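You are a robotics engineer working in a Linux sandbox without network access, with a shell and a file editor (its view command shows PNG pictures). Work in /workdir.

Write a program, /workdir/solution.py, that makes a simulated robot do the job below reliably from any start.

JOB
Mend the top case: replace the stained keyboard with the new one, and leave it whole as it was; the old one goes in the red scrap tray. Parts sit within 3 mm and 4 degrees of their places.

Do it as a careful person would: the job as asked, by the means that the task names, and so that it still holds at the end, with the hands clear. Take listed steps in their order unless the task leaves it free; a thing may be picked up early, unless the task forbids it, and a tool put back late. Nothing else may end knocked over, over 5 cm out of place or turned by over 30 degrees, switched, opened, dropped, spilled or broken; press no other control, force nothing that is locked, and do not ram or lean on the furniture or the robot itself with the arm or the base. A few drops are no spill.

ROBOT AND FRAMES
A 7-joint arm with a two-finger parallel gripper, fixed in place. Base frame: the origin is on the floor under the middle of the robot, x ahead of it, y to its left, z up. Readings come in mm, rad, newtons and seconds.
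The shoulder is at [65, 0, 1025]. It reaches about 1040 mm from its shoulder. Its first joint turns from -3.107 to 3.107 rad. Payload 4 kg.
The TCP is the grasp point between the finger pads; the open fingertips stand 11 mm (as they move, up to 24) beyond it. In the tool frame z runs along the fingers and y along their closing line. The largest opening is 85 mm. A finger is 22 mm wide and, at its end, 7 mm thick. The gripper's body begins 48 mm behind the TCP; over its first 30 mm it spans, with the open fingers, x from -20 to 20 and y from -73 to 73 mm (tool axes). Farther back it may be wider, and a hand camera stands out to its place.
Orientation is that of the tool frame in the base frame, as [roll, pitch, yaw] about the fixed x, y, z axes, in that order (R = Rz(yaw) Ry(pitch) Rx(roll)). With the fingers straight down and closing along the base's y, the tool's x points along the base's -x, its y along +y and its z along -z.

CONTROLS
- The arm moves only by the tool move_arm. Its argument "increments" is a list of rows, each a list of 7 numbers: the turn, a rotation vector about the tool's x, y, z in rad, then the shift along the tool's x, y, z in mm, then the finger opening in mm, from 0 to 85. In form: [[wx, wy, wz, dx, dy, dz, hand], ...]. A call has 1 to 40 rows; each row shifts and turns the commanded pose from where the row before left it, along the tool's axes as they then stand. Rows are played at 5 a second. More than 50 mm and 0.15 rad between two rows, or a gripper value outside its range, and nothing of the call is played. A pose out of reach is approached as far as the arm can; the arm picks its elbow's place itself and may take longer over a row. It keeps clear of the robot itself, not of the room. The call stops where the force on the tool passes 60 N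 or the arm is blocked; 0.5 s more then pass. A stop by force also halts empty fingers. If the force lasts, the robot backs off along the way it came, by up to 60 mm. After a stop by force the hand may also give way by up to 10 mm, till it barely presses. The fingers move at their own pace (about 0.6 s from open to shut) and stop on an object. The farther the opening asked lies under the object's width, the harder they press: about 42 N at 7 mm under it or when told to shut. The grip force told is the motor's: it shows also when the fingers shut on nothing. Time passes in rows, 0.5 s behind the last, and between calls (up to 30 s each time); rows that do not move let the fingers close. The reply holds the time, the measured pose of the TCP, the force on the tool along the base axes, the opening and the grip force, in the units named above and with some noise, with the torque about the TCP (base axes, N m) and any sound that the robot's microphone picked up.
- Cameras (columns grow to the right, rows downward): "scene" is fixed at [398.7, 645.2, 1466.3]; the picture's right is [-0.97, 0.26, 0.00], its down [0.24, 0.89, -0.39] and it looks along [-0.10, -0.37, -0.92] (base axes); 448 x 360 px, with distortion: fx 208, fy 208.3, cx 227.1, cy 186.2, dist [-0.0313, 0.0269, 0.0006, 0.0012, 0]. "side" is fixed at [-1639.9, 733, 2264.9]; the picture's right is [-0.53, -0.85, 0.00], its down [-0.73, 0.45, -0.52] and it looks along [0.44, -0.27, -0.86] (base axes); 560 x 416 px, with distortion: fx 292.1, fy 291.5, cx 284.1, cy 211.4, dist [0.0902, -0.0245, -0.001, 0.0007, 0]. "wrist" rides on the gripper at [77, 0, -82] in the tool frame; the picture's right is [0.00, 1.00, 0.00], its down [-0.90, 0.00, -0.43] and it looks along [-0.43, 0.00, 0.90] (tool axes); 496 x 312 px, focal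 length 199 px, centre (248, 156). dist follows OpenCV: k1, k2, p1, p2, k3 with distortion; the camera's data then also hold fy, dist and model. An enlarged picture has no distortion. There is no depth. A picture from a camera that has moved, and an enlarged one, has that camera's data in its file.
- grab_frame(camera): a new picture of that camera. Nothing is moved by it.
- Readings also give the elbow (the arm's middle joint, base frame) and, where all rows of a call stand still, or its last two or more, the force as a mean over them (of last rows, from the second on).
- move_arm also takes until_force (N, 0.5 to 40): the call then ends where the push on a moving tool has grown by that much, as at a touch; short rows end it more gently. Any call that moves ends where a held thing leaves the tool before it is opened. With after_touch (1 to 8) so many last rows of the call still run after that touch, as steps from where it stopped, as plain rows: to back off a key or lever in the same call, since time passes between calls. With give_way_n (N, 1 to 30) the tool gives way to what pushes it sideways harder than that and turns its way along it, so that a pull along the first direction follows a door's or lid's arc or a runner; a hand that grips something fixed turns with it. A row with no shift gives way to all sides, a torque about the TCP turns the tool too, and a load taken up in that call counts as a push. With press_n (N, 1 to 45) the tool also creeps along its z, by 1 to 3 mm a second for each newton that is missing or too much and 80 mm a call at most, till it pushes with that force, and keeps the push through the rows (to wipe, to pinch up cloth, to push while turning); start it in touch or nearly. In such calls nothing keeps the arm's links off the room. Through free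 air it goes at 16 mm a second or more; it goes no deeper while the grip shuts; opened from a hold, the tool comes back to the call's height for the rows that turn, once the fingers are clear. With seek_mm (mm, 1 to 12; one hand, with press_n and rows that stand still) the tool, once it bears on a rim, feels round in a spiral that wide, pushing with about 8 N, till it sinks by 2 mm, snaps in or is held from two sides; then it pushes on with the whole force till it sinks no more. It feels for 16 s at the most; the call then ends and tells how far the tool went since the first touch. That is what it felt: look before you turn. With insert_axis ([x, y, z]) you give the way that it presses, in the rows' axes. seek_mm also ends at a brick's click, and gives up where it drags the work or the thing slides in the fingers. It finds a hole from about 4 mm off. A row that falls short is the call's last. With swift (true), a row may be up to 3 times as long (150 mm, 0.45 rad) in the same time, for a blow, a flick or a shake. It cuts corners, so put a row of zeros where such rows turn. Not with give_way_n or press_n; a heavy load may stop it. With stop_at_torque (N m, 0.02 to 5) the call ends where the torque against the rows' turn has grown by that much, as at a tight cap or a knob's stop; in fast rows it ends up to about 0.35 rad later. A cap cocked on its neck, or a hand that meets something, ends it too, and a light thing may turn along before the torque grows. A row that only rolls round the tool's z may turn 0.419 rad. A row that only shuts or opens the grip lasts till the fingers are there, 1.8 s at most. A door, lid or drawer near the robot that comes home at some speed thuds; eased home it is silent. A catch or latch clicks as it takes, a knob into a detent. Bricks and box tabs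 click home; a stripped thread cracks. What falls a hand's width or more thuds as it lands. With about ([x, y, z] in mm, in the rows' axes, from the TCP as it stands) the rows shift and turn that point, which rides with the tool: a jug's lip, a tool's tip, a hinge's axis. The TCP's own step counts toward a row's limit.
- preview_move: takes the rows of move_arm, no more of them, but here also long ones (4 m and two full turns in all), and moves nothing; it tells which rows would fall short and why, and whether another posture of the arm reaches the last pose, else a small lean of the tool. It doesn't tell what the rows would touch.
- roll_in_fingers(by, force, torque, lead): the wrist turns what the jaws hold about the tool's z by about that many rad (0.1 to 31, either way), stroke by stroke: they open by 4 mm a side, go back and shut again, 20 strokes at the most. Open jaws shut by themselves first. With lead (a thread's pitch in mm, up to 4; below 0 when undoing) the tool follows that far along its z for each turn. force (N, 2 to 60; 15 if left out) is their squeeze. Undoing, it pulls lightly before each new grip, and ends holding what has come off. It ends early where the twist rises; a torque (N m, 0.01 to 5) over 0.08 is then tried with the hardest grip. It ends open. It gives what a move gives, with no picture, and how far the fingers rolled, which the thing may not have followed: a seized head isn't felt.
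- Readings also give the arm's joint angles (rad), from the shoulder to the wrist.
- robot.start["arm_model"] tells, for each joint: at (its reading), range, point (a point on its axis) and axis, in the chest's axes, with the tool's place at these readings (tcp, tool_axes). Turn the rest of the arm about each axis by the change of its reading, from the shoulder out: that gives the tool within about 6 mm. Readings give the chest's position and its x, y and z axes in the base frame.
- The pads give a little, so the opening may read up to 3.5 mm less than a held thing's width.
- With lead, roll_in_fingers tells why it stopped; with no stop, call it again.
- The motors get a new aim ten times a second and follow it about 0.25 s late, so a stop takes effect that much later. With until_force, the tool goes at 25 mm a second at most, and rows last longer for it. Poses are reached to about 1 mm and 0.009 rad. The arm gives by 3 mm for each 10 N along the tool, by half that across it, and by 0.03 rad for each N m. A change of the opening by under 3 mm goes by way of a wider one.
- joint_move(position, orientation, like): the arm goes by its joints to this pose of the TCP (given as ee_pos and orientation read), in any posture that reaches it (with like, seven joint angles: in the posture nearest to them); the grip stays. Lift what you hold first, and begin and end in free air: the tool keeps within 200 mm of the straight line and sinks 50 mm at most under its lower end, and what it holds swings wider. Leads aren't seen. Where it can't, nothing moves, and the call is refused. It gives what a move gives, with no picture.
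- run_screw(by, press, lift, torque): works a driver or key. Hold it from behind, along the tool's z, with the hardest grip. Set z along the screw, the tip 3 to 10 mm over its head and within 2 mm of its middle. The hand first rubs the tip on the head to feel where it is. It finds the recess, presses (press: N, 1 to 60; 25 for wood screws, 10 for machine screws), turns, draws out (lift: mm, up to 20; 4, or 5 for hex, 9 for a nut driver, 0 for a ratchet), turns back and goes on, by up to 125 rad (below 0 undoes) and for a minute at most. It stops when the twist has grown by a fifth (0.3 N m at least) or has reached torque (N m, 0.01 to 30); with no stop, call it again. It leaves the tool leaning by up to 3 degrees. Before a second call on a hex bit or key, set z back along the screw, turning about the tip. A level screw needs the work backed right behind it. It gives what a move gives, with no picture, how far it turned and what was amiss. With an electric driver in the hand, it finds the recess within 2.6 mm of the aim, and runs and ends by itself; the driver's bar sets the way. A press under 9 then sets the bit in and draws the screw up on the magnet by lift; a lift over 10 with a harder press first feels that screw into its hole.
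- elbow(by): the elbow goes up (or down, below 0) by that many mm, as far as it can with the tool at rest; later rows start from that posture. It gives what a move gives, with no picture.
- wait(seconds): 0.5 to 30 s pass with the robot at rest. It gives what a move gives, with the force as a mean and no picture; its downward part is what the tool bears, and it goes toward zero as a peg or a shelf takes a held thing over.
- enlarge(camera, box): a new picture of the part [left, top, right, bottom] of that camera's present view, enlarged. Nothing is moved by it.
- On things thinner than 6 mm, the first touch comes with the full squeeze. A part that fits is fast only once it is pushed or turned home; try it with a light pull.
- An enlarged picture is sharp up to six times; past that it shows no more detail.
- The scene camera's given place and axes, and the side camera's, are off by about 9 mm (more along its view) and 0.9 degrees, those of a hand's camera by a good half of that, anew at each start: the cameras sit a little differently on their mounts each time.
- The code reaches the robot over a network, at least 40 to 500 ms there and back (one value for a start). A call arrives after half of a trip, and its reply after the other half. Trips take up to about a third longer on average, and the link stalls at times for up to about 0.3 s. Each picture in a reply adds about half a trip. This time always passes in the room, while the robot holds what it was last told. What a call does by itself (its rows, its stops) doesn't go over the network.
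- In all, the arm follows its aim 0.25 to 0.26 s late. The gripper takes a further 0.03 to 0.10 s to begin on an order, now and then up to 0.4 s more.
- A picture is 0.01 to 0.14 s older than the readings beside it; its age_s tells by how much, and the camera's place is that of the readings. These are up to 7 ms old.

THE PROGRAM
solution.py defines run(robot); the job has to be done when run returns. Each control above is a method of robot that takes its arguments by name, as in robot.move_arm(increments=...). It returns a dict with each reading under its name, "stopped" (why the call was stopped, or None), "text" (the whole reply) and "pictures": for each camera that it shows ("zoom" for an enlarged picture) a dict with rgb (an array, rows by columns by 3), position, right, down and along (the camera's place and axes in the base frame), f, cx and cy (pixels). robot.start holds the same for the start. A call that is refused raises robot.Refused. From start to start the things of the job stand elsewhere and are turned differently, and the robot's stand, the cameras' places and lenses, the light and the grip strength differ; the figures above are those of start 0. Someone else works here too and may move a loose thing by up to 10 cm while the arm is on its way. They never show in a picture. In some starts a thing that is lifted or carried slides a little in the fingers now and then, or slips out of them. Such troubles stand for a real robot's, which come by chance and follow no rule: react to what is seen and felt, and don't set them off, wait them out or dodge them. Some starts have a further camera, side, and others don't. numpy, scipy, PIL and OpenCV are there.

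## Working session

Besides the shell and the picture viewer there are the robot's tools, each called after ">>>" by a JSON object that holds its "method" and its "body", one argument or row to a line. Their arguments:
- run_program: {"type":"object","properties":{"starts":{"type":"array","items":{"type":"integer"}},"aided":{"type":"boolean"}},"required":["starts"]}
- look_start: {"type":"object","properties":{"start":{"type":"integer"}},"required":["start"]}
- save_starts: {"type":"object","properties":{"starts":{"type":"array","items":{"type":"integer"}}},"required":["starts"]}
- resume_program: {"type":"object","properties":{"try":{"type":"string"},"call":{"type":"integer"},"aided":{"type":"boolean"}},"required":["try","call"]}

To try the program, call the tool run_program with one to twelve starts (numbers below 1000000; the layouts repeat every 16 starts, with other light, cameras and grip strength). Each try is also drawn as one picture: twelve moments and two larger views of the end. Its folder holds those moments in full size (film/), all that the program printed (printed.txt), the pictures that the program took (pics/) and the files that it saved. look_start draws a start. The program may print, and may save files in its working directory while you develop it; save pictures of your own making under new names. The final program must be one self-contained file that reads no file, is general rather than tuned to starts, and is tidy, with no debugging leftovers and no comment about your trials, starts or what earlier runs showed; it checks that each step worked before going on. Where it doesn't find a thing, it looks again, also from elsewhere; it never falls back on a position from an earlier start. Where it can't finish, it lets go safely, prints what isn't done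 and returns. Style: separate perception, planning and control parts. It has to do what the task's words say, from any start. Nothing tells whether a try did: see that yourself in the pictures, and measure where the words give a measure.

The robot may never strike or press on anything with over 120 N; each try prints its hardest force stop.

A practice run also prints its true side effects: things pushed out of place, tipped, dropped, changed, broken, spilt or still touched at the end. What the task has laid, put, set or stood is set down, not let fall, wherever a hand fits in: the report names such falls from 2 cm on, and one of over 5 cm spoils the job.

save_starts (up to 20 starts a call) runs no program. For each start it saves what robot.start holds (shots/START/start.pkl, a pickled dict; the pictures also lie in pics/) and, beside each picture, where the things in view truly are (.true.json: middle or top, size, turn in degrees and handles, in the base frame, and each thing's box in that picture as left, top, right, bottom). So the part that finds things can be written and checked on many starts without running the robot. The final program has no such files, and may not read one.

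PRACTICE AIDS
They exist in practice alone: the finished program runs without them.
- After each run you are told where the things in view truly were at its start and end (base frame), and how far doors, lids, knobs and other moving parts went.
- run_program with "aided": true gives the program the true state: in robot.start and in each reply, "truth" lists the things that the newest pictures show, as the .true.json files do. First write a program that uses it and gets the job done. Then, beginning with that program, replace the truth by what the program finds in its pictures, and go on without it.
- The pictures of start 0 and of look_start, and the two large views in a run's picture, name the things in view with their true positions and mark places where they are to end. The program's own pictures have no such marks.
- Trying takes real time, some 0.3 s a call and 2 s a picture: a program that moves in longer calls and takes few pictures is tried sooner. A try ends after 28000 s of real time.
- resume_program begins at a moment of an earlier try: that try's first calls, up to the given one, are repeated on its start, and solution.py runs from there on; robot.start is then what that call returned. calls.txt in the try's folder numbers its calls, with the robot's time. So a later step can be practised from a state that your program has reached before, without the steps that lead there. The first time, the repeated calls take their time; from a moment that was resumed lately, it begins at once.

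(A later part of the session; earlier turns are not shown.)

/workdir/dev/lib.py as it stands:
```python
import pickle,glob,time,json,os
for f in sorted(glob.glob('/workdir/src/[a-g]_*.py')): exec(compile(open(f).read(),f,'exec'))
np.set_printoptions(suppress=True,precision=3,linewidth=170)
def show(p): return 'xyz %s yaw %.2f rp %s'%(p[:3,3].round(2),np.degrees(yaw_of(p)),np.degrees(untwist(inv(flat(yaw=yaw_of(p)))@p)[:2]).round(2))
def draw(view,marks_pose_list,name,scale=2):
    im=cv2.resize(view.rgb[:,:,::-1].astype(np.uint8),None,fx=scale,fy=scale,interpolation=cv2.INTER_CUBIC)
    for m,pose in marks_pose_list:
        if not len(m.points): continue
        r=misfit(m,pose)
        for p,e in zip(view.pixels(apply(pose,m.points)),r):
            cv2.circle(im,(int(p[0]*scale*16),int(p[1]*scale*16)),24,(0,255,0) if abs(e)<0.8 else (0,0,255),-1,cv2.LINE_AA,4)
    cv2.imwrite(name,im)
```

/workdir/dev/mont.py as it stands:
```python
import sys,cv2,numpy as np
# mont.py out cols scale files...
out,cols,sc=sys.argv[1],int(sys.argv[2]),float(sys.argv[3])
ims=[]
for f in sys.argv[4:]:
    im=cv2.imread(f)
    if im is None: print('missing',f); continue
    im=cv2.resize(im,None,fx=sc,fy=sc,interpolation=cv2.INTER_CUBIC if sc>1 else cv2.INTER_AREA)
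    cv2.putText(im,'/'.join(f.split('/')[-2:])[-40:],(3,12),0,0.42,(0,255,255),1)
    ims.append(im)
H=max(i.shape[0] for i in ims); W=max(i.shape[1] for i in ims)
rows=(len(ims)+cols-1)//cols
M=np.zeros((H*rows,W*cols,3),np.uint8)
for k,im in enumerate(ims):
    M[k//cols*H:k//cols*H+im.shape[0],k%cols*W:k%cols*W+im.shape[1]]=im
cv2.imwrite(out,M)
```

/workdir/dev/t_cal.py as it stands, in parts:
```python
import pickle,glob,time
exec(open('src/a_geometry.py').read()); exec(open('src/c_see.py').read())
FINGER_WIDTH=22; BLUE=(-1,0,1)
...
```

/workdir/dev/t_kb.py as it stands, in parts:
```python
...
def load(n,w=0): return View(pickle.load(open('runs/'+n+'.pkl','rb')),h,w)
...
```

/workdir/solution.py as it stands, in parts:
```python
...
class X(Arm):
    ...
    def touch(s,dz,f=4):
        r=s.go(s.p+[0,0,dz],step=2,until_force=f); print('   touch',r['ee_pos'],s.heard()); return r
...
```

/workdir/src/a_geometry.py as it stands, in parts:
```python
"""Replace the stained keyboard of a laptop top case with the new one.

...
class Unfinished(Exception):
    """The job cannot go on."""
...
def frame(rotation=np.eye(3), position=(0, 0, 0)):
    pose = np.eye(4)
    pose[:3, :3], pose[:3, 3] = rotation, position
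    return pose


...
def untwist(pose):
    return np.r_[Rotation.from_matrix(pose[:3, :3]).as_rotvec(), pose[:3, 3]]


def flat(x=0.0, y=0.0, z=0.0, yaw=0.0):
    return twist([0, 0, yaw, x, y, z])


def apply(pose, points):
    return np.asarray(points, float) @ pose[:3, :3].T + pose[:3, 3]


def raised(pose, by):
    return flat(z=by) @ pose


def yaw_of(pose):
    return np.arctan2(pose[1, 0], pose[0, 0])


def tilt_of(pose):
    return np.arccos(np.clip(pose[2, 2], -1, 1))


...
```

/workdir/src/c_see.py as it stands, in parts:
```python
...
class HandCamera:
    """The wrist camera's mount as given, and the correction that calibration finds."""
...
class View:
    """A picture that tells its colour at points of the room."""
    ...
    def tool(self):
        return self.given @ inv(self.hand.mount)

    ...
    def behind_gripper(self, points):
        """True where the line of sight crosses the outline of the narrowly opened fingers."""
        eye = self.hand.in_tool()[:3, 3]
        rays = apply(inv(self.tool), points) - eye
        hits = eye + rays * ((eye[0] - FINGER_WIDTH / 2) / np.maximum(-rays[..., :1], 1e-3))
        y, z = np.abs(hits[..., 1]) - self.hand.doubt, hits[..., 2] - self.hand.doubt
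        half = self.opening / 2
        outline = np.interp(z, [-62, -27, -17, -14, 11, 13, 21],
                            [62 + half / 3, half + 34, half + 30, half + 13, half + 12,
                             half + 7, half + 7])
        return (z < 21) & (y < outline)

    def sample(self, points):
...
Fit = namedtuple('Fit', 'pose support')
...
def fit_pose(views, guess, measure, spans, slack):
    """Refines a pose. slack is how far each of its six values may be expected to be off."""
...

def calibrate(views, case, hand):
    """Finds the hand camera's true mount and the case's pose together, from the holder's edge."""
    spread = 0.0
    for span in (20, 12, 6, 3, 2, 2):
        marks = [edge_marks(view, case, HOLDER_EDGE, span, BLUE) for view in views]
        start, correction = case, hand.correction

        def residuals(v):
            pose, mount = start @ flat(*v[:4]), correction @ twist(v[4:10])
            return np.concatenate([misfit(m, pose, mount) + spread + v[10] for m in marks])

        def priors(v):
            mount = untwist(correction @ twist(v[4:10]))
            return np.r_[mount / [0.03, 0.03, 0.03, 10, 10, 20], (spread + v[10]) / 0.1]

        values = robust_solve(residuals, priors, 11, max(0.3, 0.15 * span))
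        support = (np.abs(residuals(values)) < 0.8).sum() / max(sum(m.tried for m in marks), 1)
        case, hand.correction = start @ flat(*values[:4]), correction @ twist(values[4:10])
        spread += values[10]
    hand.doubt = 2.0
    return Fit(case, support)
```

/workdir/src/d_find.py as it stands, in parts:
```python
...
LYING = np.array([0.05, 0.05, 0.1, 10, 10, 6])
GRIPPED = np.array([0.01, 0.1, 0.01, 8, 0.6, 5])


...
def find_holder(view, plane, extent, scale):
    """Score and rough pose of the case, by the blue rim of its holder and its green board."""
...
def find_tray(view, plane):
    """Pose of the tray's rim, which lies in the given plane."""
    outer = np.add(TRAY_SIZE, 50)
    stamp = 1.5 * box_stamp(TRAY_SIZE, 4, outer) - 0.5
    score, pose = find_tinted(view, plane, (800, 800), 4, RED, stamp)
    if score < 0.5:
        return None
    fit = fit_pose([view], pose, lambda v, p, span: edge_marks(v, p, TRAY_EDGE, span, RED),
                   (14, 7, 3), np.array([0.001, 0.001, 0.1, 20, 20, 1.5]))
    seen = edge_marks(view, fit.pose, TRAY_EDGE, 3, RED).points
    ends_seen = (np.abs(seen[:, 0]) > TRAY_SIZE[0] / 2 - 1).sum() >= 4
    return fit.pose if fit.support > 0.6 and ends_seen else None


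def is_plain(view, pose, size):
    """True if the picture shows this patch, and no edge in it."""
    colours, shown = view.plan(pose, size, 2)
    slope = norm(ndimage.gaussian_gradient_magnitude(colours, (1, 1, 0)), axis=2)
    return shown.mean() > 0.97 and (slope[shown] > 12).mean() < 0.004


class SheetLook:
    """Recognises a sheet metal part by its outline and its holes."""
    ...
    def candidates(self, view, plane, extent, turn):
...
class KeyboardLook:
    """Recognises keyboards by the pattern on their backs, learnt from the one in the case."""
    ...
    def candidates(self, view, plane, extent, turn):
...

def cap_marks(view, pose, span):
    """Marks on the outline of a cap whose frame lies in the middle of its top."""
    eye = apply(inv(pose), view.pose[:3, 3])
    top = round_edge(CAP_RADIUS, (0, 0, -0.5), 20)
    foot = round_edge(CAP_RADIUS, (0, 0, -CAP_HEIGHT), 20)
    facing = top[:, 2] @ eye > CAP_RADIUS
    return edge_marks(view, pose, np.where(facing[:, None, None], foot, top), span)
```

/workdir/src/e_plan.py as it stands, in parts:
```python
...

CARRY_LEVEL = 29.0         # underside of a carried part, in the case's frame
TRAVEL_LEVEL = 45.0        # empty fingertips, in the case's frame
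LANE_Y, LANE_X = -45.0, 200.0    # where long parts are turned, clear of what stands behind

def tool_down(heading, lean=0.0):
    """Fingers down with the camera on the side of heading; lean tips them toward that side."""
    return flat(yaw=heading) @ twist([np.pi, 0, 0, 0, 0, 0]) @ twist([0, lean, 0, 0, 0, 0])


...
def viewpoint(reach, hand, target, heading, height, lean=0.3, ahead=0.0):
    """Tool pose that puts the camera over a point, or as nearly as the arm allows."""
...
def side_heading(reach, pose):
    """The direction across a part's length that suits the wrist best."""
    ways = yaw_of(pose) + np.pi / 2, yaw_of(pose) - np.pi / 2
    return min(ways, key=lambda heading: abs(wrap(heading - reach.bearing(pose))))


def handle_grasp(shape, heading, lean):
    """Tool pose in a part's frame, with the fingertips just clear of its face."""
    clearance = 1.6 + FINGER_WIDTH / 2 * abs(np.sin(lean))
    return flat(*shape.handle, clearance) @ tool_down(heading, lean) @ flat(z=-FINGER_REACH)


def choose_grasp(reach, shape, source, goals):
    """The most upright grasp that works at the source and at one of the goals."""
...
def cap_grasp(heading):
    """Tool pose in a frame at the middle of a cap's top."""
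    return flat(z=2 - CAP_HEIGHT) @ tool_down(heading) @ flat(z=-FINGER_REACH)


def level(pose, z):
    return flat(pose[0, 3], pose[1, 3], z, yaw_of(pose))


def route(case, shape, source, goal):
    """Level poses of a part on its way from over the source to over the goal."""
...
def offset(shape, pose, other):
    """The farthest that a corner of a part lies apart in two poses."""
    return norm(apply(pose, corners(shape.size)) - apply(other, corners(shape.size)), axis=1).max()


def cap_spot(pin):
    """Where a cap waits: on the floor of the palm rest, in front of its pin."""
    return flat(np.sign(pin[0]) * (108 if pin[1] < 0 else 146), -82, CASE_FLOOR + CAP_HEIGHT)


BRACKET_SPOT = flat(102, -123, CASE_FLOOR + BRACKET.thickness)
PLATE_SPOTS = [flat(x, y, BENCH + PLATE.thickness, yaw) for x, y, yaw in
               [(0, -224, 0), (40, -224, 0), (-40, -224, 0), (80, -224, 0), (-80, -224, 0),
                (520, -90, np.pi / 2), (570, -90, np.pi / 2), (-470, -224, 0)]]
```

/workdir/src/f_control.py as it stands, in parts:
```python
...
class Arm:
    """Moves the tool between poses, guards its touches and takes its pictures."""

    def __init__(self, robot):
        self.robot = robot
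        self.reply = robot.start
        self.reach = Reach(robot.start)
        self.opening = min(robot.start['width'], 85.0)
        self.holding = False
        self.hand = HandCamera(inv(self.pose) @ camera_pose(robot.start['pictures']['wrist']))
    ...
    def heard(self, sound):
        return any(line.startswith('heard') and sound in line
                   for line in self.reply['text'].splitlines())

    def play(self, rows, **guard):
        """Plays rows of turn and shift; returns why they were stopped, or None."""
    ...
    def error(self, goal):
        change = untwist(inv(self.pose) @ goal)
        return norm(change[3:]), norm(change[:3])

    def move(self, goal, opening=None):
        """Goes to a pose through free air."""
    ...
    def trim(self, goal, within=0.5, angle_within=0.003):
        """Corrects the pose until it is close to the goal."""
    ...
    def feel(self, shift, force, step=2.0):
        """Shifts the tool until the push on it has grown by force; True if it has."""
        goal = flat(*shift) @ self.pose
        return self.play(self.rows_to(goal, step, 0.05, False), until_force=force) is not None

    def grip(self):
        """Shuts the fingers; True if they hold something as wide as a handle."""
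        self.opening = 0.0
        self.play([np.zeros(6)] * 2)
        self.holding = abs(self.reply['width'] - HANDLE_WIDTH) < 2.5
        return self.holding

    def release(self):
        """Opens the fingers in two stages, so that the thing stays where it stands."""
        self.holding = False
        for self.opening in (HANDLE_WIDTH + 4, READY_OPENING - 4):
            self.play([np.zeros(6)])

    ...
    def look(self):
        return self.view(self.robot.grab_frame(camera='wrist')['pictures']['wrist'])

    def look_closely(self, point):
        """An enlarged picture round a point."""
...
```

View /tmp/m.png

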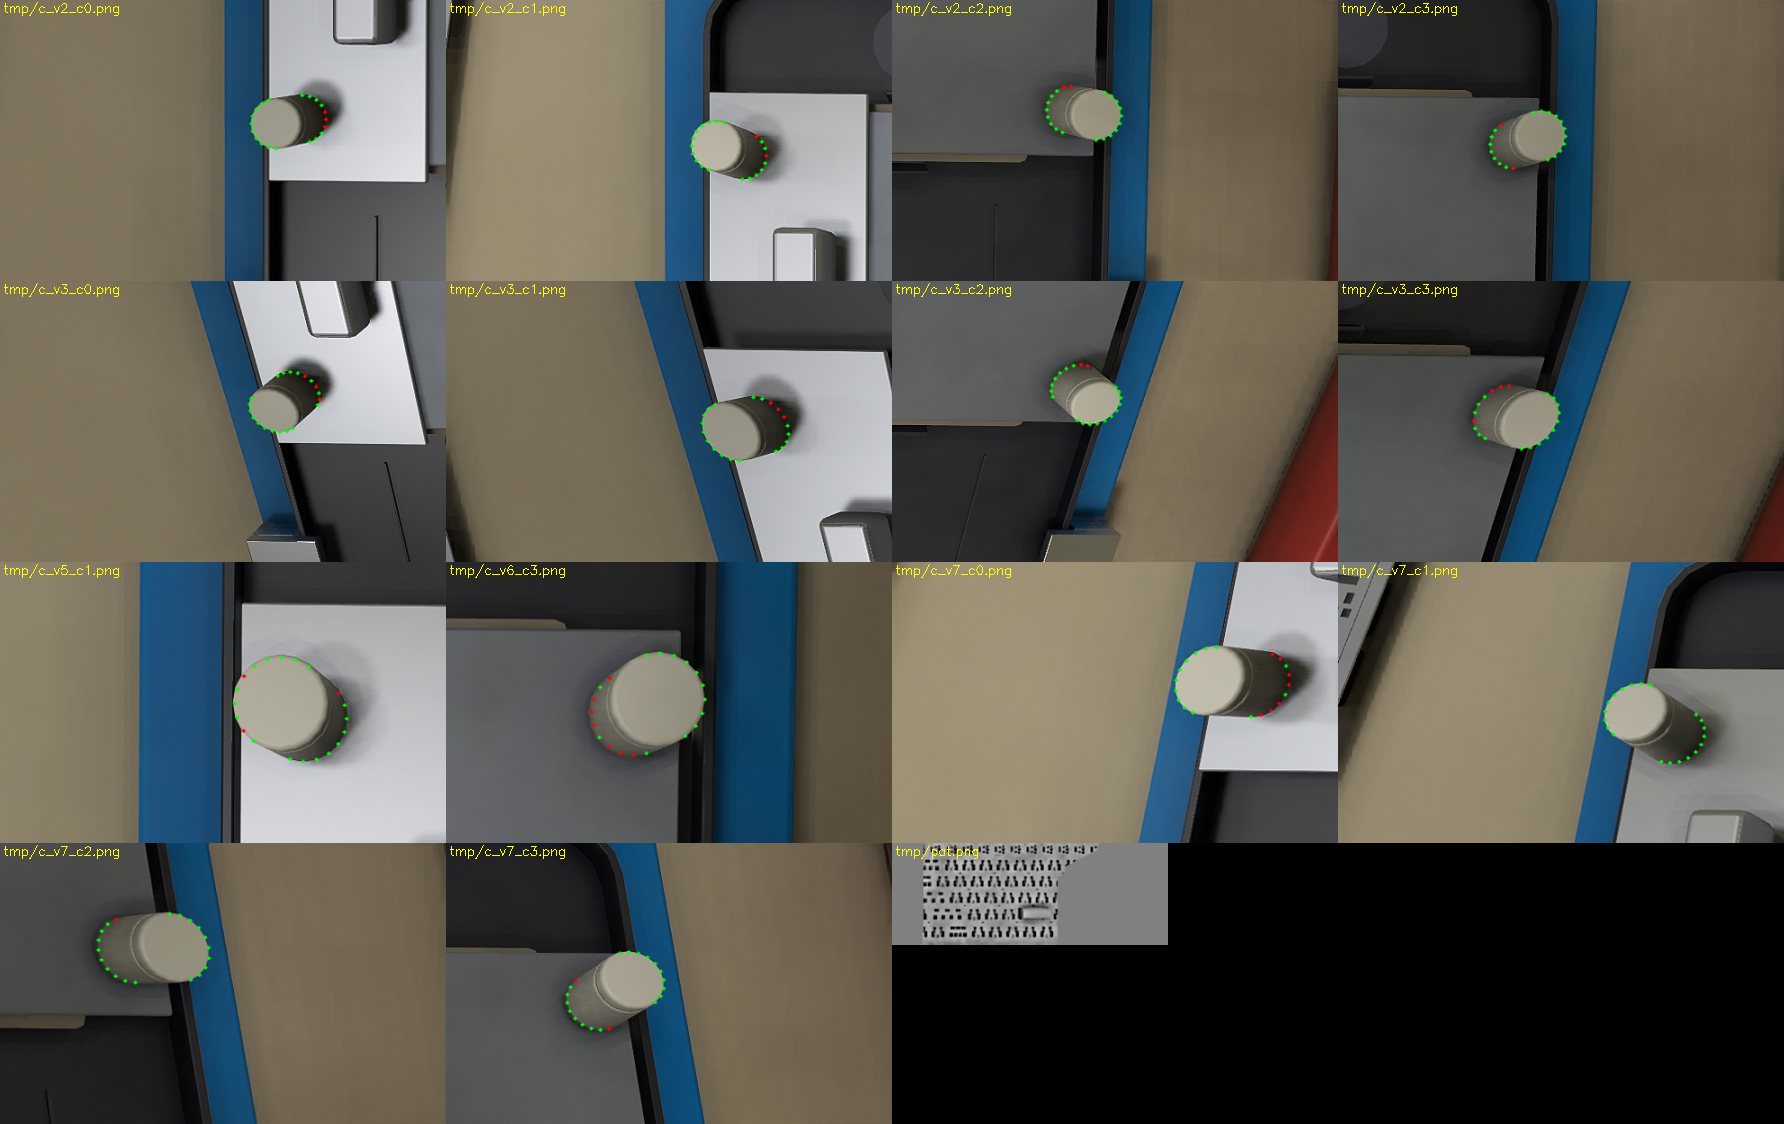

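```bash
cd /workdir && python3 - <<'EOF'
import re
def sub(f,a,b,n=1):
    s=open(f).read(); assert a in s,(f,a); open(f,'w').write(s.replace(a,b,n))
sub('src/c_see.py','''        rays = apply(inv(self.tool), points) - eye
''','''        local = apply(inv(self.tool), points)
        rays = local - eye
''')
sub('src/c_see.py','''        return (z < 21) & (y < outline)
''','''        between = (np.abs(local[..., 1]) < half - 1) & (z > -15)
        return (z < 21) & (y < outline) & ~between
''')
sub('src/c_see.py','''def calibrate(views, case, hand):
    """Finds the hand camera's true mount and the case's pose together, from the holder's edge."""
    spread = 0.0
''','''def calibrate(views, case, hand, height_slack):
    """Finds the hand camera's true mount and the case's pose together, from the holder's edge."""
    spread, height = 0.0, case[2, 3]
''')
sub('src/c_see.py','''            return np.r_[mount / [0.03, 0.03, 0.03, 10, 10, 20], (spread + v[10]) / 0.1]
''','''            return np.r_[mount / [0.03, 0.03, 0.03, 10, 10, 20], (spread + v[10]) / 0.1,
                         (start[2, 3] + v[2] - height) / height_slack]
''')
sub('src/d_find.py','''GRIPPED = np.array([0.01, 0.1, 0.01, 8, 0.6, 5])
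''','''SHIFTED = np.array([0.002, 0.002, 0.05, 5, 5, 0.2])
GRIPPED = np.array([0.01, 0.1, 0.01, 8, 0.6, 5])
''')
sub('src/e_plan.py','CARRY_LEVEL = 29.0 ','CARRY_LEVEL = 31.0 ')
sub('src/e_plan.py','''    clearance = 1.6 + FINGER_WIDTH / 2 * abs(np.sin(lean))
''','''    clearance = TIP_GAP + FINGER_WIDTH / 2 * abs(np.sin(lean))
''')
sub('src/e_plan.py','''LANE_Y, LANE_X''','''TIP_GAP = 1.5              # between the tips of gripping fingers and the face under them
LANE_Y, LANE_X''')
sub('src/e_plan.py','BRACKET_SPOT = flat(102, -123, CASE_FLOOR + BRACKET.thickness)','BRACKET_SPOT = flat(104, -123, CASE_FLOOR + BRACKET.thickness, np.pi)')
sub('src/f_control.py','''    def grip(self):''','''    def touch(self, depth, force=3.0):
        """Comes to rest on what lies within depth under the tool; False if nothing does."""
        if not self.feel([0, 0, -depth], force, 1.5):
            return False
        self.play([np.zeros(6)] * 4, press_n=force)
        return True

    def grip(self):''')
EOF
cat > src/g_job.py <<'EOF'


# ======================================================================================
# The job
# ======================================================================================

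ATTEMPTS = 6


class Part:
    """A flat part, how it is recognised and where it was last known to be."""

    def __init__(self, name, shape, look, pose, seated=True):
        self.name, self.shape, self.look = name, shape, look
        self.pose, self.seated = pose, seated
        self.in_tool = None


class Job:
    def __init__(self, robot):
        self.arm = Arm(robot)
        self.reach = self.arm.reach
        self.case = self.tray = None
        self.plate = self.bracket = self.old = self.new = None
        self.caps = {}

    # ---------------------------------------------------------------- getting about

    def tip_level(self, tool):
        return apply(inv(self.case) @ tool, [0, 0, FINGER_REACH])[2]

    def rise(self):
        lack = TRAVEL_LEVEL - self.tip_level(self.arm.pose)
        if lack > 3:
            self.arm.move(raised(self.arm.pose, lack))

    def fly(self, goal, opening=0.0):
        """Takes the empty hand to a pose, over everything that lies on the bench."""
        self.rise()
        lack = max(TRAVEL_LEVEL - self.tip_level(goal), 0)
        self.arm.move(raised(goal, lack), opening)
        if lack > 3:
            self.arm.move(goal)

    def look_from_above(self, point, heading, height, lean=0.3):
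        self.fly(viewpoint(self.reach, self.arm.hand, point, heading, height, lean))
        return self.arm.look()

    def overview(self, pose, height=280):
        return self.look_from_above(pose[:3, 3], side_heading(self.reach, pose), height)

    # ---------------------------------------------------------------- finding things

    def find_case(self):
        start, plane = self.arm.robot.start, flat(*self.reach.shoulder[:2], USUAL_BENCH_HEIGHT - BENCH)
        score, self.case = max((find_holder(View(start['pictures'][camera]), plane, (1900, 1900), 6)
                                for camera in ('scene', 'wrist')), key=lambda found: found[0])
        above = viewpoint(self.reach, self.arm.hand, self.case[:3, 3], yaw_of(self.case) + np.pi / 2, 300)
        self.arm.move(raised(above, max(self.arm.pose[2, 3] - above[2, 3], 0)), 0.0)
        self.arm.move(above)
        score, self.case = find_holder(self.arm.look(), self.case, (700, 700), 3)

    def survey(self):
        self.find_case()
        views = [self.look_from_above(apply(self.case, [x, y, 0]), yaw_of(self.case) + heading, height, lean)
                 for x, y, heading, height, lean in CALIBRATION_VIEWS]
        fit = calibrate(views, self.case, self.arm.hand, 20)
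        self.case = fit.pose
        self.fly(self.case @ flat(-80, -10, PLATE_TOP + 12) @ tool_down(np.pi / 2) @ flat(z=-FINGER_REACH))
        if not self.arm.touch(22):
            raise Unfinished('the plate was not felt where it was seen')
        self.case = raised(self.case, self.tip_level(self.arm.pose) - PLATE_TOP)
        fit = calibrate(views, self.case, self.arm.hand, 0.01)
        self.case = fit.pose
        self.plate = Part('plate', PLATE, SheetLook(PLATE), self.case @ PLATE.seat)
        self.bracket = Part('bracket', BRACKET, SheetLook(BRACKET), self.case @ BRACKET.seat)
        self.caps = {name: self.case @ flat(*pin) @ flat(z=CAP_HEIGHT) for name, pin in CAP_PINS.items()}

    def search_spots(self, expected):
        spots = [self.case @ spot for spot in SEARCH_SPOTS]
        return [expected] + sorted(spots, key=lambda spot: norm(spot[:2, 3] - expected[:2, 3]))

    def locate(self, part):
        """Looks for a part where it is expected, then round about."""
        height = 280 if part.shape.size[0] > 200 else 190
        for spot in self.search_spots(part.pose):
            for _ in range(3):
                fit = recognise(part.look, self.overview(spot, height), spot, raised(self.case, BENCH))
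                if fit.support < 0.45:
                    break
                if fit.support > 0.7 and offset(part.shape, fit.pose, spot) < 30:
                    part.pose = fit.pose
                    return
                spot = fit.pose
        raise Unfinished(f'the {part.name} was not found')

    def locate_tray(self):
        rim = self.case[2, 3] + BENCH + TRAY_HEIGHT
        for spot in self.search_spots(self.tray):
            for _ in range(3):
                fit = find_tray(self.overview(spot, 300), level(spot, rim))
                if fit is None:
                    break
                spot = fit.pose
                if fit.support > 0.6:
                    self.tray = fit.pose
                    return
        raise Unfinished('the scrap tray was not found')

    # ---------------------------------------------------------------- flat parts

    def pick(self, part, grasp):
        """Grips a part by its handle and lifts it; False if it is not there any more."""
        arm = self.arm
        self.fly(raised(part.pose @ grasp, 35), READY_OPENING)
        if not part.seated:
            fit = part.look.fit([arm.look()], part.pose, SHIFTED, (4, 2, 1.5))
            if fit.support < 0.5:
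                return False
            part.pose = fit.pose
        arm.trim(raised(part.pose @ grasp, 24), 1.0, 0.01)
        if arm.feel([0, 0, -19], 4, 4) or not arm.touch(14):
            return False
        part.pose = raised(part.pose, arm.pose[2, 3] + TIP_GAP - (part.pose @ grasp)[2, 3])
        arm.trim(part.pose @ grasp, 0.6, 0.005)
        if not arm.grip():
            arm.release()
            return False
        part.in_tool, part.seated = inv(grasp), False
        lift = max(CARRY_LEVEL + part.shape.thickness - (inv(self.case) @ part.pose)[2, 3], 14)
        if arm.feel([0, 0, 12], 15) or arm.feel([0, 0, lift - 12], 15, 4):
            arm.touch(lift)
            arm.release()
            return False
        return True

    def gauge(self, part):
        """Measures how the part sits in the fingers; False if it is not seen there."""
        view = self.arm.look()
        fit = part.look.fit([view], view.tool @ part.in_tool, GRIPPED, (6, 3, 1.5))
        if fit.support > 0.5:
            part.in_tool = inv(view.tool) @ fit.pose
        return fit.support > 0.5

    def carry(self, part, source, goal):
        for pose in route(self.case, part.shape, source, goal):
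            self.gauge(part)
            self.arm.move(pose @ inv(part.in_tool))

    def lower(self, part, goal):
        """Lowers the held part until it rests; returns how far above the goal that is."""
        arm = self.arm
        self.gauge(part)

        def height():
            return (arm.pose @ part.in_tool)[2, 3] - goal[2, 3]

        arm.trim(raised(goal, height()) @ inv(part.in_tool), 1.0, 0.005)
        if not arm.feel([0, 0, 13 - height()], 4, 3):
            arm.trim(raised(goal, 13) @ inv(part.in_tool), 0.4, 0.002)
            if arm.feel([0, 0, -height() - 5], 4) and height() > 1.5:
                arm.feel([0, 0, -height() - 2], 9, 1)
        return height()

    def shift(self, part, goals):
        """One attempt to move a part to one of the goals; returns the goal that it was left at."""
        choice = choose_grasp(self.reach, part.shape, part.pose, goals)
        if choice is None:
            raise Unfinished(f'the {part.name} is out of reach')
        grasp, goal = choice
        if not self.pick(part, grasp):
            return None
        source = part.pose
        self.carry(part, source, goal)
        for _ in range(3):
            height = self.lower(part, goal)
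            if height < 2:
                self.arm.release()
                part.pose = goal
                return goal
            self.arm.move(raised(self.arm.pose, 24 - height))
        self.carry(part, goal, source)
        self.lower(part, source)
        self.arm.release()
        return None

    def transfer(self, part, places, tolerance):
        """Brings a part to one of the poses that places() gives, and sees that it lies there."""
        for _ in range(ATTEMPTS):
            goals = places()
            if not part.seated:
                self.locate(part)
            try:
                goal = self.shift(part, goals)
            except Slipped:
                print(f'The {part.name} has slipped out of the fingers.')
                part.pose, goal = raised(self.arm.pose @ part.in_tool, -20), None
                self.arm.release()
            part.seated = False
            if goal is not None:
                self.locate(part)
                if norm(part.pose[:2, 3] - goal[:2, 3]) < tolerance:
                    return
        raise Unfinished(f'the {part.name} could not be put in its place')

    def plate_places(self):
        for spot in PLATE_SPOTS:
            ways = [self.case @ spot, self.case @ spot @ flat(yaw=np.pi)]
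            if choose_grasp(self.reach, PLATE, self.plate.pose, ways[:1]) is None:
                continue
            self.fly(viewpoint(self.reach, self.arm.hand, ways[0][:3, 3], side_heading(self.reach, ways[0]), 280))
            if is_plain(self.arm.look(), ways[0], np.add(PLATE.size, [10, 0])):
                return ways[:1]
        raise Unfinished('there is no free place for the plate')

    def tray_places(self):
        self.locate_tray()
        depth = TRAY_FLOOR + KEYBOARD.thickness - TRAY_HEIGHT
        return [self.tray @ flat(z=depth, yaw=yaw) for yaw in (0, np.pi)]

    def seat(self, part):
        self.transfer(part, lambda: [self.case @ part.shape.seat], 2.0)
        part.seated = True

    # ---------------------------------------------------------------- caps

    def take_cap(self, name):
        arm, heading = self.arm, yaw_of(self.case) + np.pi / 2
        cap = level(self.caps[name], self.caps[name][2, 3])
        grasp = cap_grasp(heading - yaw_of(cap))
        self.fly(raised(cap @ grasp, 32), READY_OPENING)
        view = arm.look_closely(cap[:3, 3] - [0, 0, CAP_HEIGHT / 2])
        fit = fit_pose([view], cap, cap_marks, (3, 1.5, 0.8), np.array([1e-3, 1e-3, 1e-3, 5, 5, 0.2]))
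        print(name, (inv(cap) @ fit.pose)[:3, 3].round(2), round(fit.support, 2))
        cap = level(fit.pose, cap[2, 3])
        arm.trim(raised(cap @ grasp, 14), 0.5, 0.005)
        arm.feel([0, 0, -14], 4, 3)
        arm.trim(cap @ grasp, 0.5, 0.005)
        if not arm.grip():
            raise Unfinished('missed the cap')
        in_tool = inv(arm.pose) @ cap
        in_tool[1, 3] = 0
        arm.feel([0, 0, 14], 30)
        return in_tool

    def move_cap(self, name, goal, push):
        arm = self.arm
        in_tool = self.take_cap(name)
        z = self.case[2, 3] + PIN_TOP + CAP_HEIGHT + 7
        arm.move(level(self.caps[name], z) @ inv(in_tool))
        arm.move(level(goal, z) @ inv(in_tool))
        arm.look_closely((arm.pose @ in_tool)[:3, 3] - [0, 0, CAP_HEIGHT / 2])
        arm.trim(raised(goal, 12) @ inv(in_tool), 0.4, 0.004)
        arm.feel([0, 0, -17], push, 1.5)
        print(name, 'rests at', (inv(goal) @ arm.pose @ in_tool)[:3, 3].round(2), arm.heard('click'))
        arm.release()
        self.caps[name] = goal

    # ---------------------------------------------------------------- the steps

    def remove_caps(self):
        for name, pin in CAP_PINS.items():
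            self.move_cap(name, self.case @ cap_spot(pin), 3)

    def remove_bracket(self):
        self.transfer(self.bracket, lambda: [self.case @ BRACKET_SPOT], 5)

    def remove_plate(self):
        self.transfer(self.plate, self.plate_places, 8)

    def scrap_old_keyboard(self):
        seat = self.case @ KEYBOARD.seat
        view = self.overview(seat, 230)
        self.old = Part('stained keyboard', KEYBOARD, KeyboardLook(view, seat), seat)
        self.new = Part('new keyboard', KEYBOARD, self.old.look, self.case @ flat(-300, 0, -5, np.pi / 2), False)
        self.tray = self.case @ flat(300, 0, 14, np.pi / 2)
        self.transfer(self.old, self.tray_places, 12)

    def fit_new_keyboard(self):
        self.seat(self.new)

    def refit_plate(self):
        self.seat(self.plate)

    def refit_bracket(self):
        self.seat(self.bracket)

    def refit_caps(self):
        for name, pin in reversed(CAP_PINS.items()):
            self.move_cap(name, self.case @ flat(*pin) @ flat(z=CAP_HEIGHT), 14)

    def inspect(self):
        self.overview(self.case)


def run(robot):
    job = Job(robot)
    steps = [job.survey, job.remove_caps, job.remove_bracket, job.remove_plate, job.scrap_old_keyboard,
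             job.fit_new_keyboard, job.refit_plate, job.refit_bracket, job.refit_caps, job.inspect]
    for step in steps:
        try:
            step()
        except (Unfinished, Slipped) as trouble:
            print('Not done:', step.__name__, repr(trouble))
            return
EOF
cat >> src/e_plan.py <<'EOF'
SEARCH_SPOTS = [flat(x, y, BENCH, yaw) for x, y, yaw in
                [(0, -30, 0), (0, -220, 0), (-300, 0, np.pi / 2), (300, 0, np.pi / 2),
                 (-440, -60, np.pi / 2), (440, -60, np.pi / 2), (-300, -200, 0), (300, -200, 0)]]

# Camera places over the case: x, y, heading, height and the tool's lean.
CALIBRATION_VIEWS = [(0, -10, np.pi / 2, 280, 0.44), (-60, -40, np.pi, 280, 0.35),
                     (-120, 20, np.pi / 2, 180, 0.44), (0, 80, np.pi / 2, 250, 0.0),
                     (120, 20, np.pi / 2, 180, 0.44), (60, -40, 0, 280, 0.35)]
EOF
python3 - <<'EOF'
def sub(f,a,b,n=1):
    s=open(f).read(); assert a in s,(f,a); open(f,'w').write(s.replace(a,b,n))
sub('/workdir/src/d_find.py','''    if score < 0.5:
        return None
''','''    if score < 0.3:
        return None
''')
sub('/workdir/src/d_find.py','''    return fit.pose if fit.support > 0.6 and ends_seen else None
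''','''    return Fit(fit.pose, fit.support * ends_seen)
''')
sub('/workdir/src/d_find.py','''def cap_marks(''','''def recognise(look, view, expected, bench):
    """Fit of a part in a picture: where it is expected, or else anywhere round there."""
    fits = [look.fit([view], expected, LYING, (5, 2.5, 1.5))]
    if fits[0].support < 0.85:
        plane = frame(expected[:3, :3] if tilt_of(expected) < 1e-6 else flat(yaw=yaw_of(expected))[:3, :3],
                      [*expected[:2, 3], bench[2, 3] + 4])
        fits += [look.fit([view], guess, LYING, (5, 2.5, 1.5))
                 for guess in look.candidates(view, plane, (600, 450), np.pi)]
    return max(fits, key=lambda fit: fit.support)


def cap_marks(''')
EOF
cat > dev/shim.py <<'EOF'


# ---- development shim (not part of the final program)
import pickle as _pk, functools as _ft, time as _tm, traceback as _tb
np.set_printoptions(suppress=True, precision=2, linewidth=170)
_S = dict(n=0, job=None, truth=None, calls=0)
_NAMES = {'plate': 'backing plate', 'bracket': 'steel bracket'}
def _show(p):
    return '%s y%.2f rp%s' % (p[:3, 3].round(2), np.degrees(yaw_of(p)), np.degrees(untwist(inv(flat(yaw=yaw_of(p))) @ p)[:2]).round(2))
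def _incase(p):
    j = _S['job']
    return _show(inv(j.case) @ p) if j and j.case is not None else _show(p)
class _Robot:
    def __init__(s, r): s._r = r; s.start = r.start; s.Refused = r.Refused
    def __getattr__(s, name):
        f = getattr(s._r, name)
        def g(**kw):
            r = f(**kw); _S['calls'] += 1
            if r.get('truth'): _S['truth'] = r['truth']
            if name not in ('grab_frame', 'enlarge'):
                odd = [l for l in r['text'].splitlines() if l.startswith('heard')]
                guard = {k: v for k, v in kw.items() if k != 'increments'}
                if guard or r['stopped'] or odd or VERBOSE:
                    j = _S['job']; tool = frame(Rotation.from_euler('xyz', r['orientation']).as_matrix(), r['ee_pos'])
                    tip = apply(inv(j.case) @ tool, [0, 0, FINGER_REACH]) if j.case is not None else tool[:3, 3]
                    print('      #%d t%.0f' % (_S['calls'], r['clock']), guard, 'tip', tip.round(2), 'F', r.get('mean force', r['wrist_force']), 'w', r['width'], (r['stopped'] or '')[:60], odd or '')
            return r
        return g
VERBOSE = False
_view = Arm.view
def _v(self, picture):
    v = _view(self, picture); _S['n'] += 1; j = _S['job']
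    d = dict(picture); d['rgb'] = cv2.imencode('.png', np.asarray(picture['rgb']))[1]
    _pk.dump(dict(pic=d, mount=self.hand.mount, corr=self.hand.correction, w=self.reply['width'], truth=_S['truth'], case=j.case), open('v%03d.pkl' % _S['n'], 'wb'))
    return v
Arm.view = _v
def _true(name, pose):
    c = [t for t in (_S['truth'] or []) if t['name'] == _NAMES.get(name, name) and 'centre' in t]
    if not c: return ''
    t = min(c, key=lambda t: norm(np.array(t['centre']) - pose[:3, 3]))
    return '| true-est xy %s yaw %.1f tilt %s z %s' % ((np.array(t['centre'][:2]) - pose[:2, 3]).round(1), (t['yaw'] - np.degrees(yaw_of(pose)) + 45) % 90 - 45, t['tilt'], t['foot_top_z'])
def _wrap(owner, name, after):
    f = owner[name] if isinstance(owner, dict) else getattr(owner, name)
    @_ft.wraps(f)
    def g(*a, **k):
        r = f(*a, **k); after(r, *a); return r
    if isinstance(owner, dict): owner[name] = g
    else: setattr(owner, name, g)
_G = globals()
_wrap(_G, 'calibrate', lambda r, v, c, h, s: print('  cal', _show(r.pose), 'sup %.2f' % r.support, 'corr', untwist(h.correction)[:3] * 1000, untwist(h.correction)[3:], _true('plate', r.pose)))
_wrap(_G, 'find_holder', lambda r, *a: print('  holder %.2f' % r[0], _show(r[1])))
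_wrap(_G, 'recognise', lambda r, *a: print('  v%d recognise %.2f' % (_S['n'], r.support), _incase(r.pose)))
_wrap(_G, 'find_tray', lambda r, *a: print('  v%d tray' % _S['n'], r and ('%.2f' % r.support, _incase(r.pose)), [t for t in (_S['truth'] or []) if 'tray' in t['name']][:1], r and _show(r.pose)))
_wrap(_G, 'is_plain', lambda r, v, p, s: print('  v%d plain' % _S['n'], r, _incase(p)))
_wrap(_G, 'choose_grasp', lambda r, *a: print('  grasp', r and (r[0][:3, 2].round(2), r[0][:3, 0].round(2), _incase(r[1]))))
_wrap(Job, 'locate', lambda r, j, p: print('  located', p.name, _incase(p.pose), _true(p.name, p.pose)))
_wrap(Job, 'pick', lambda r, j, p, g: print('  v%d pick' % _S['n'], p.name, r, _incase(p.pose)))
_wrap(Job, 'lower', lambda r, j, p, g: print('  lower', p.name, '%.2f' % r, _show(inv(g) @ j.arm.pose @ p.in_tool)))
_wrap(Job, 'gauge', lambda r, j, p: print('  v%d gauge' % _S['n'], p.name, r, 'sup %.2f' % _S.get('sup', -1), 'handle', apply(p.in_tool, [*p.shape.handle, 0]), 'x', (p.in_tool[:3, 0] * 1000).round(), 'y', (p.in_tool[:3, 1] * 1000).round(), _true(p.name, j.arm.pose @ p.in_tool)))
_wrap(SheetLook, 'fit', lambda r, *a: _S.update(sup=r.support))
_wrap(KeyboardLook, 'fit', lambda r, *a: _S.update(sup=r.support))
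_wrap(Arm, 'move', lambda r, a, g, *k: r or print('  MOVE FELL SHORT', a.error(g), _incase(g), a.reply['joint angles'], a.reply['stopped']))
_init = Job.__init__
def _i(self, robot):
    _S['job'] = self; _init(self, robot)
Job.__init__ = _i
_run = run
def run(robot):
    t = _tm.process_time()
    try: _run(_Robot(robot))
    except Exception: print(_tb.format_exc())
    print('END clock', _S['job'].arm.reply['clock'], 'calls', _S['calls'], 'views', _S['n'], 'cpu %.0f' % (_tm.process_time() - t))
EOF
cat > build.sh <<'EOF'
#!/bin/sh
# build.sh [dev]
cd /workdir
cat src/[a-g]_*.py > solution.py
[ "$1" = dev ] && cat dev/shim.py >> solution.py
python3 -c "import ast;ast.parse(open('solution.py').read())" && wc -l solution.py
EOF
chmod +x build.sh; ./build.sh dev; python3 -m pyflakes solution.py 2>&1 | head
```

```text
1200 solution.py
python3.13: No module named pyflakes
```

>>> {"method": "run_program", "body": {
  "starts": [2],
  "aided": true
}}

```text
start 2: the program ran to its end; ended at 88 s after 38 calls; force stops 0; side effects: swap bracket is still touched; picture: runs/007_start2/film.png
truly, at the start (base frame, mm): new keyboard middle [192.0, 685.0, 751.0], turned -113.0 degrees; backing plate middle [449.0, 506.0, 764.0], turned -45.0 degrees; steel bracket middle [341.0, 614.0, 765.0], turned -45.0 degrees; retaining cap middle [534.0, 359.0, 766.0], turned -45.0 degrees; retaining cap middle [596.0, 421.0, 766.0], turned -45.0 degrees; stained keyboard middle [449.0, 506.0, 764.0], turned -45.0 degrees; red scrap tray top [624.0, 252.0, 744.0], turned -55.0 degrees
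truly, at the end (base frame, mm): new keyboard middle [192.0, 685.0, 751.0], turned -113.0 degrees; backing plate middle [449.0, 506.0, 764.0], turned -45.0 degrees; steel bracket middle [341.0, 614.0, 765.0], turned -45.0 degrees; retaining cap middle [302.0, 591.0, 767.0], turned -45.0 degrees; retaining cap middle [364.0, 653.0, 767.0], turned -45.0 degrees; stained keyboard middle [449.0, 506.0, 764.0], turned -45.0 degrees; red scrap tray top [624.0, 252.0, 744.0], turned -55.0 degrees; leaflet middle [662.0, 699.0, 873.0], turned -49.0 degrees; address label middle [102.0, 895.0, 815.0], turned -45.0 degrees; label feeder middle [121.0, 913.0, 777.0], turned -45.0 degrees
  holder 0.58 [452.78 511.64 750.  ] y-46.00 rp[0. 0.]
  holder 0.39 [446.04 506.38 750.  ] y-44.00 rp[0. 0.]
  holder 0.43 [409.55 465.72 750.  ] y134.00 rp[0. 0.]
  cal [405.7  463.16 749.36] y135.02 rp[0. 0.] sup 0.94 corr [-4.31  0.7  -0.54] [-1.61  1.39  4.16] | true-est xy [43.3 42.8] yaw -0.0 tilt 0 z [758.0, 770.0]
      #20 t67 {'until_force': 3.0} tip [-80.46 -10.35  10.44] F [-0.4, -0.2, 0.1] w 0.0 stopped in row 11: the force on the tool changed by as much  
      #21 t68 {'press_n': 3.0} tip [-80.46 -10.26  10.34] F [-0.62, -0.56, 2.72] w 0.0  
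  cal [405.7  463.12 749.8 ] y135.04 rp[0. 0.] sup 0.94 corr [-4.62  0.61 -0.8 ] [-1.59  1.33  3.74] | true-est xy [43.3 42.9] yaw -0.0 tilt 0 z [758.0, 770.0]
near right cap [-0.  0.  0.] 0.0
      #31 t80 {'until_force': 4} tip [164.23 -43.88  20.9 ] F [0.0, 0.0, 0.9] w 28.2 stopped in row 5: the force on the tool changed by as much a 
      #35 t85 {} tip [170.88 -43.62   6.4 ] F [-2.4, 1.4, 0.6] w 30.9 stopped in row 2: the held thing left the tool; the commande 
Not done: remove_caps Unfinished('missed the cap')
END clock 88.1 calls 38 views 8 cpu 2
```

```bash
cd /workdir && cat >> dev/lib.py <<'EOF'
def rec(run,n):
    d=pickle.load(open(glob.glob(f'/workdir/runs/{run:03d}_*/v{n:03d}.pkl')[0],'rb')); p=dict(d['pic']); p['rgb']=cv2.imdecode(p['rgb'],1)
    h=HandCamera(d['mount']); h.correction=d['corr']; h.doubt=2
    v=View(p,h,d['w']); v.case=d['case']; v.truth=d['truth']; return v
EOF
cat > dev/vs.py <<'EOF'
# vs.py run cols scale n...   montage of recorded views
import sys,pickle,glob,cv2,numpy as np,subprocess
run=int(sys.argv[1]); fs=[]
for a in sys.argv[4:]:
    r=int(a.split(':')[0]) if ':' in a else run; a=a.split(':')[-1]
    for n in (range(int(a.split('-')[0]),int(a.split('-')[1])+1) if '-' in a else [int(a)]):
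        g=glob.glob(f'/workdir/runs/{r:03d}_*/v{n:03d}.pkl')
        if not g: continue
        d=pickle.load(open(g[0],'rb')); f=f'/tmp/r{r}_v{n}.png'; cv2.imwrite(f,cv2.imdecode(d['pic']['rgb'],1)[:,:,::-1]); fs.append(f)
subprocess.run(['python3','/workdir/dev/mont.py','/tmp/m.png',sys.argv[2],sys.argv[3]]+fs)
EOF
ls runs/007_start2 runs/007_start2/pics; python3 dev/vs.py 7 3 1 1-8
```

```text
runs/007_start2:
calls.txt
film
film.png
pics
printed.txt
solution.py
v001.pkl
v002.pkl
v003.pkl
v004.pkl
v005.pkl
v006.pkl
v007.pkl
v008.pkl

runs/007_start2/pics:
000_scene.json
000_scene.png
000_side.json
000_side.png
000_wrist.json
000_wrist.png
004_wrist.json
004_wrist.png
007_wrist.json
007_wrist.png
011_wrist.json
011_wrist.png
014_wrist.json
014_wrist.png
019_wrist.json
019_wrist.png
021_wrist.json
021_wrist.png
024_wrist.json
024_wrist.png
033_zoom.json
033_zoom.png
```

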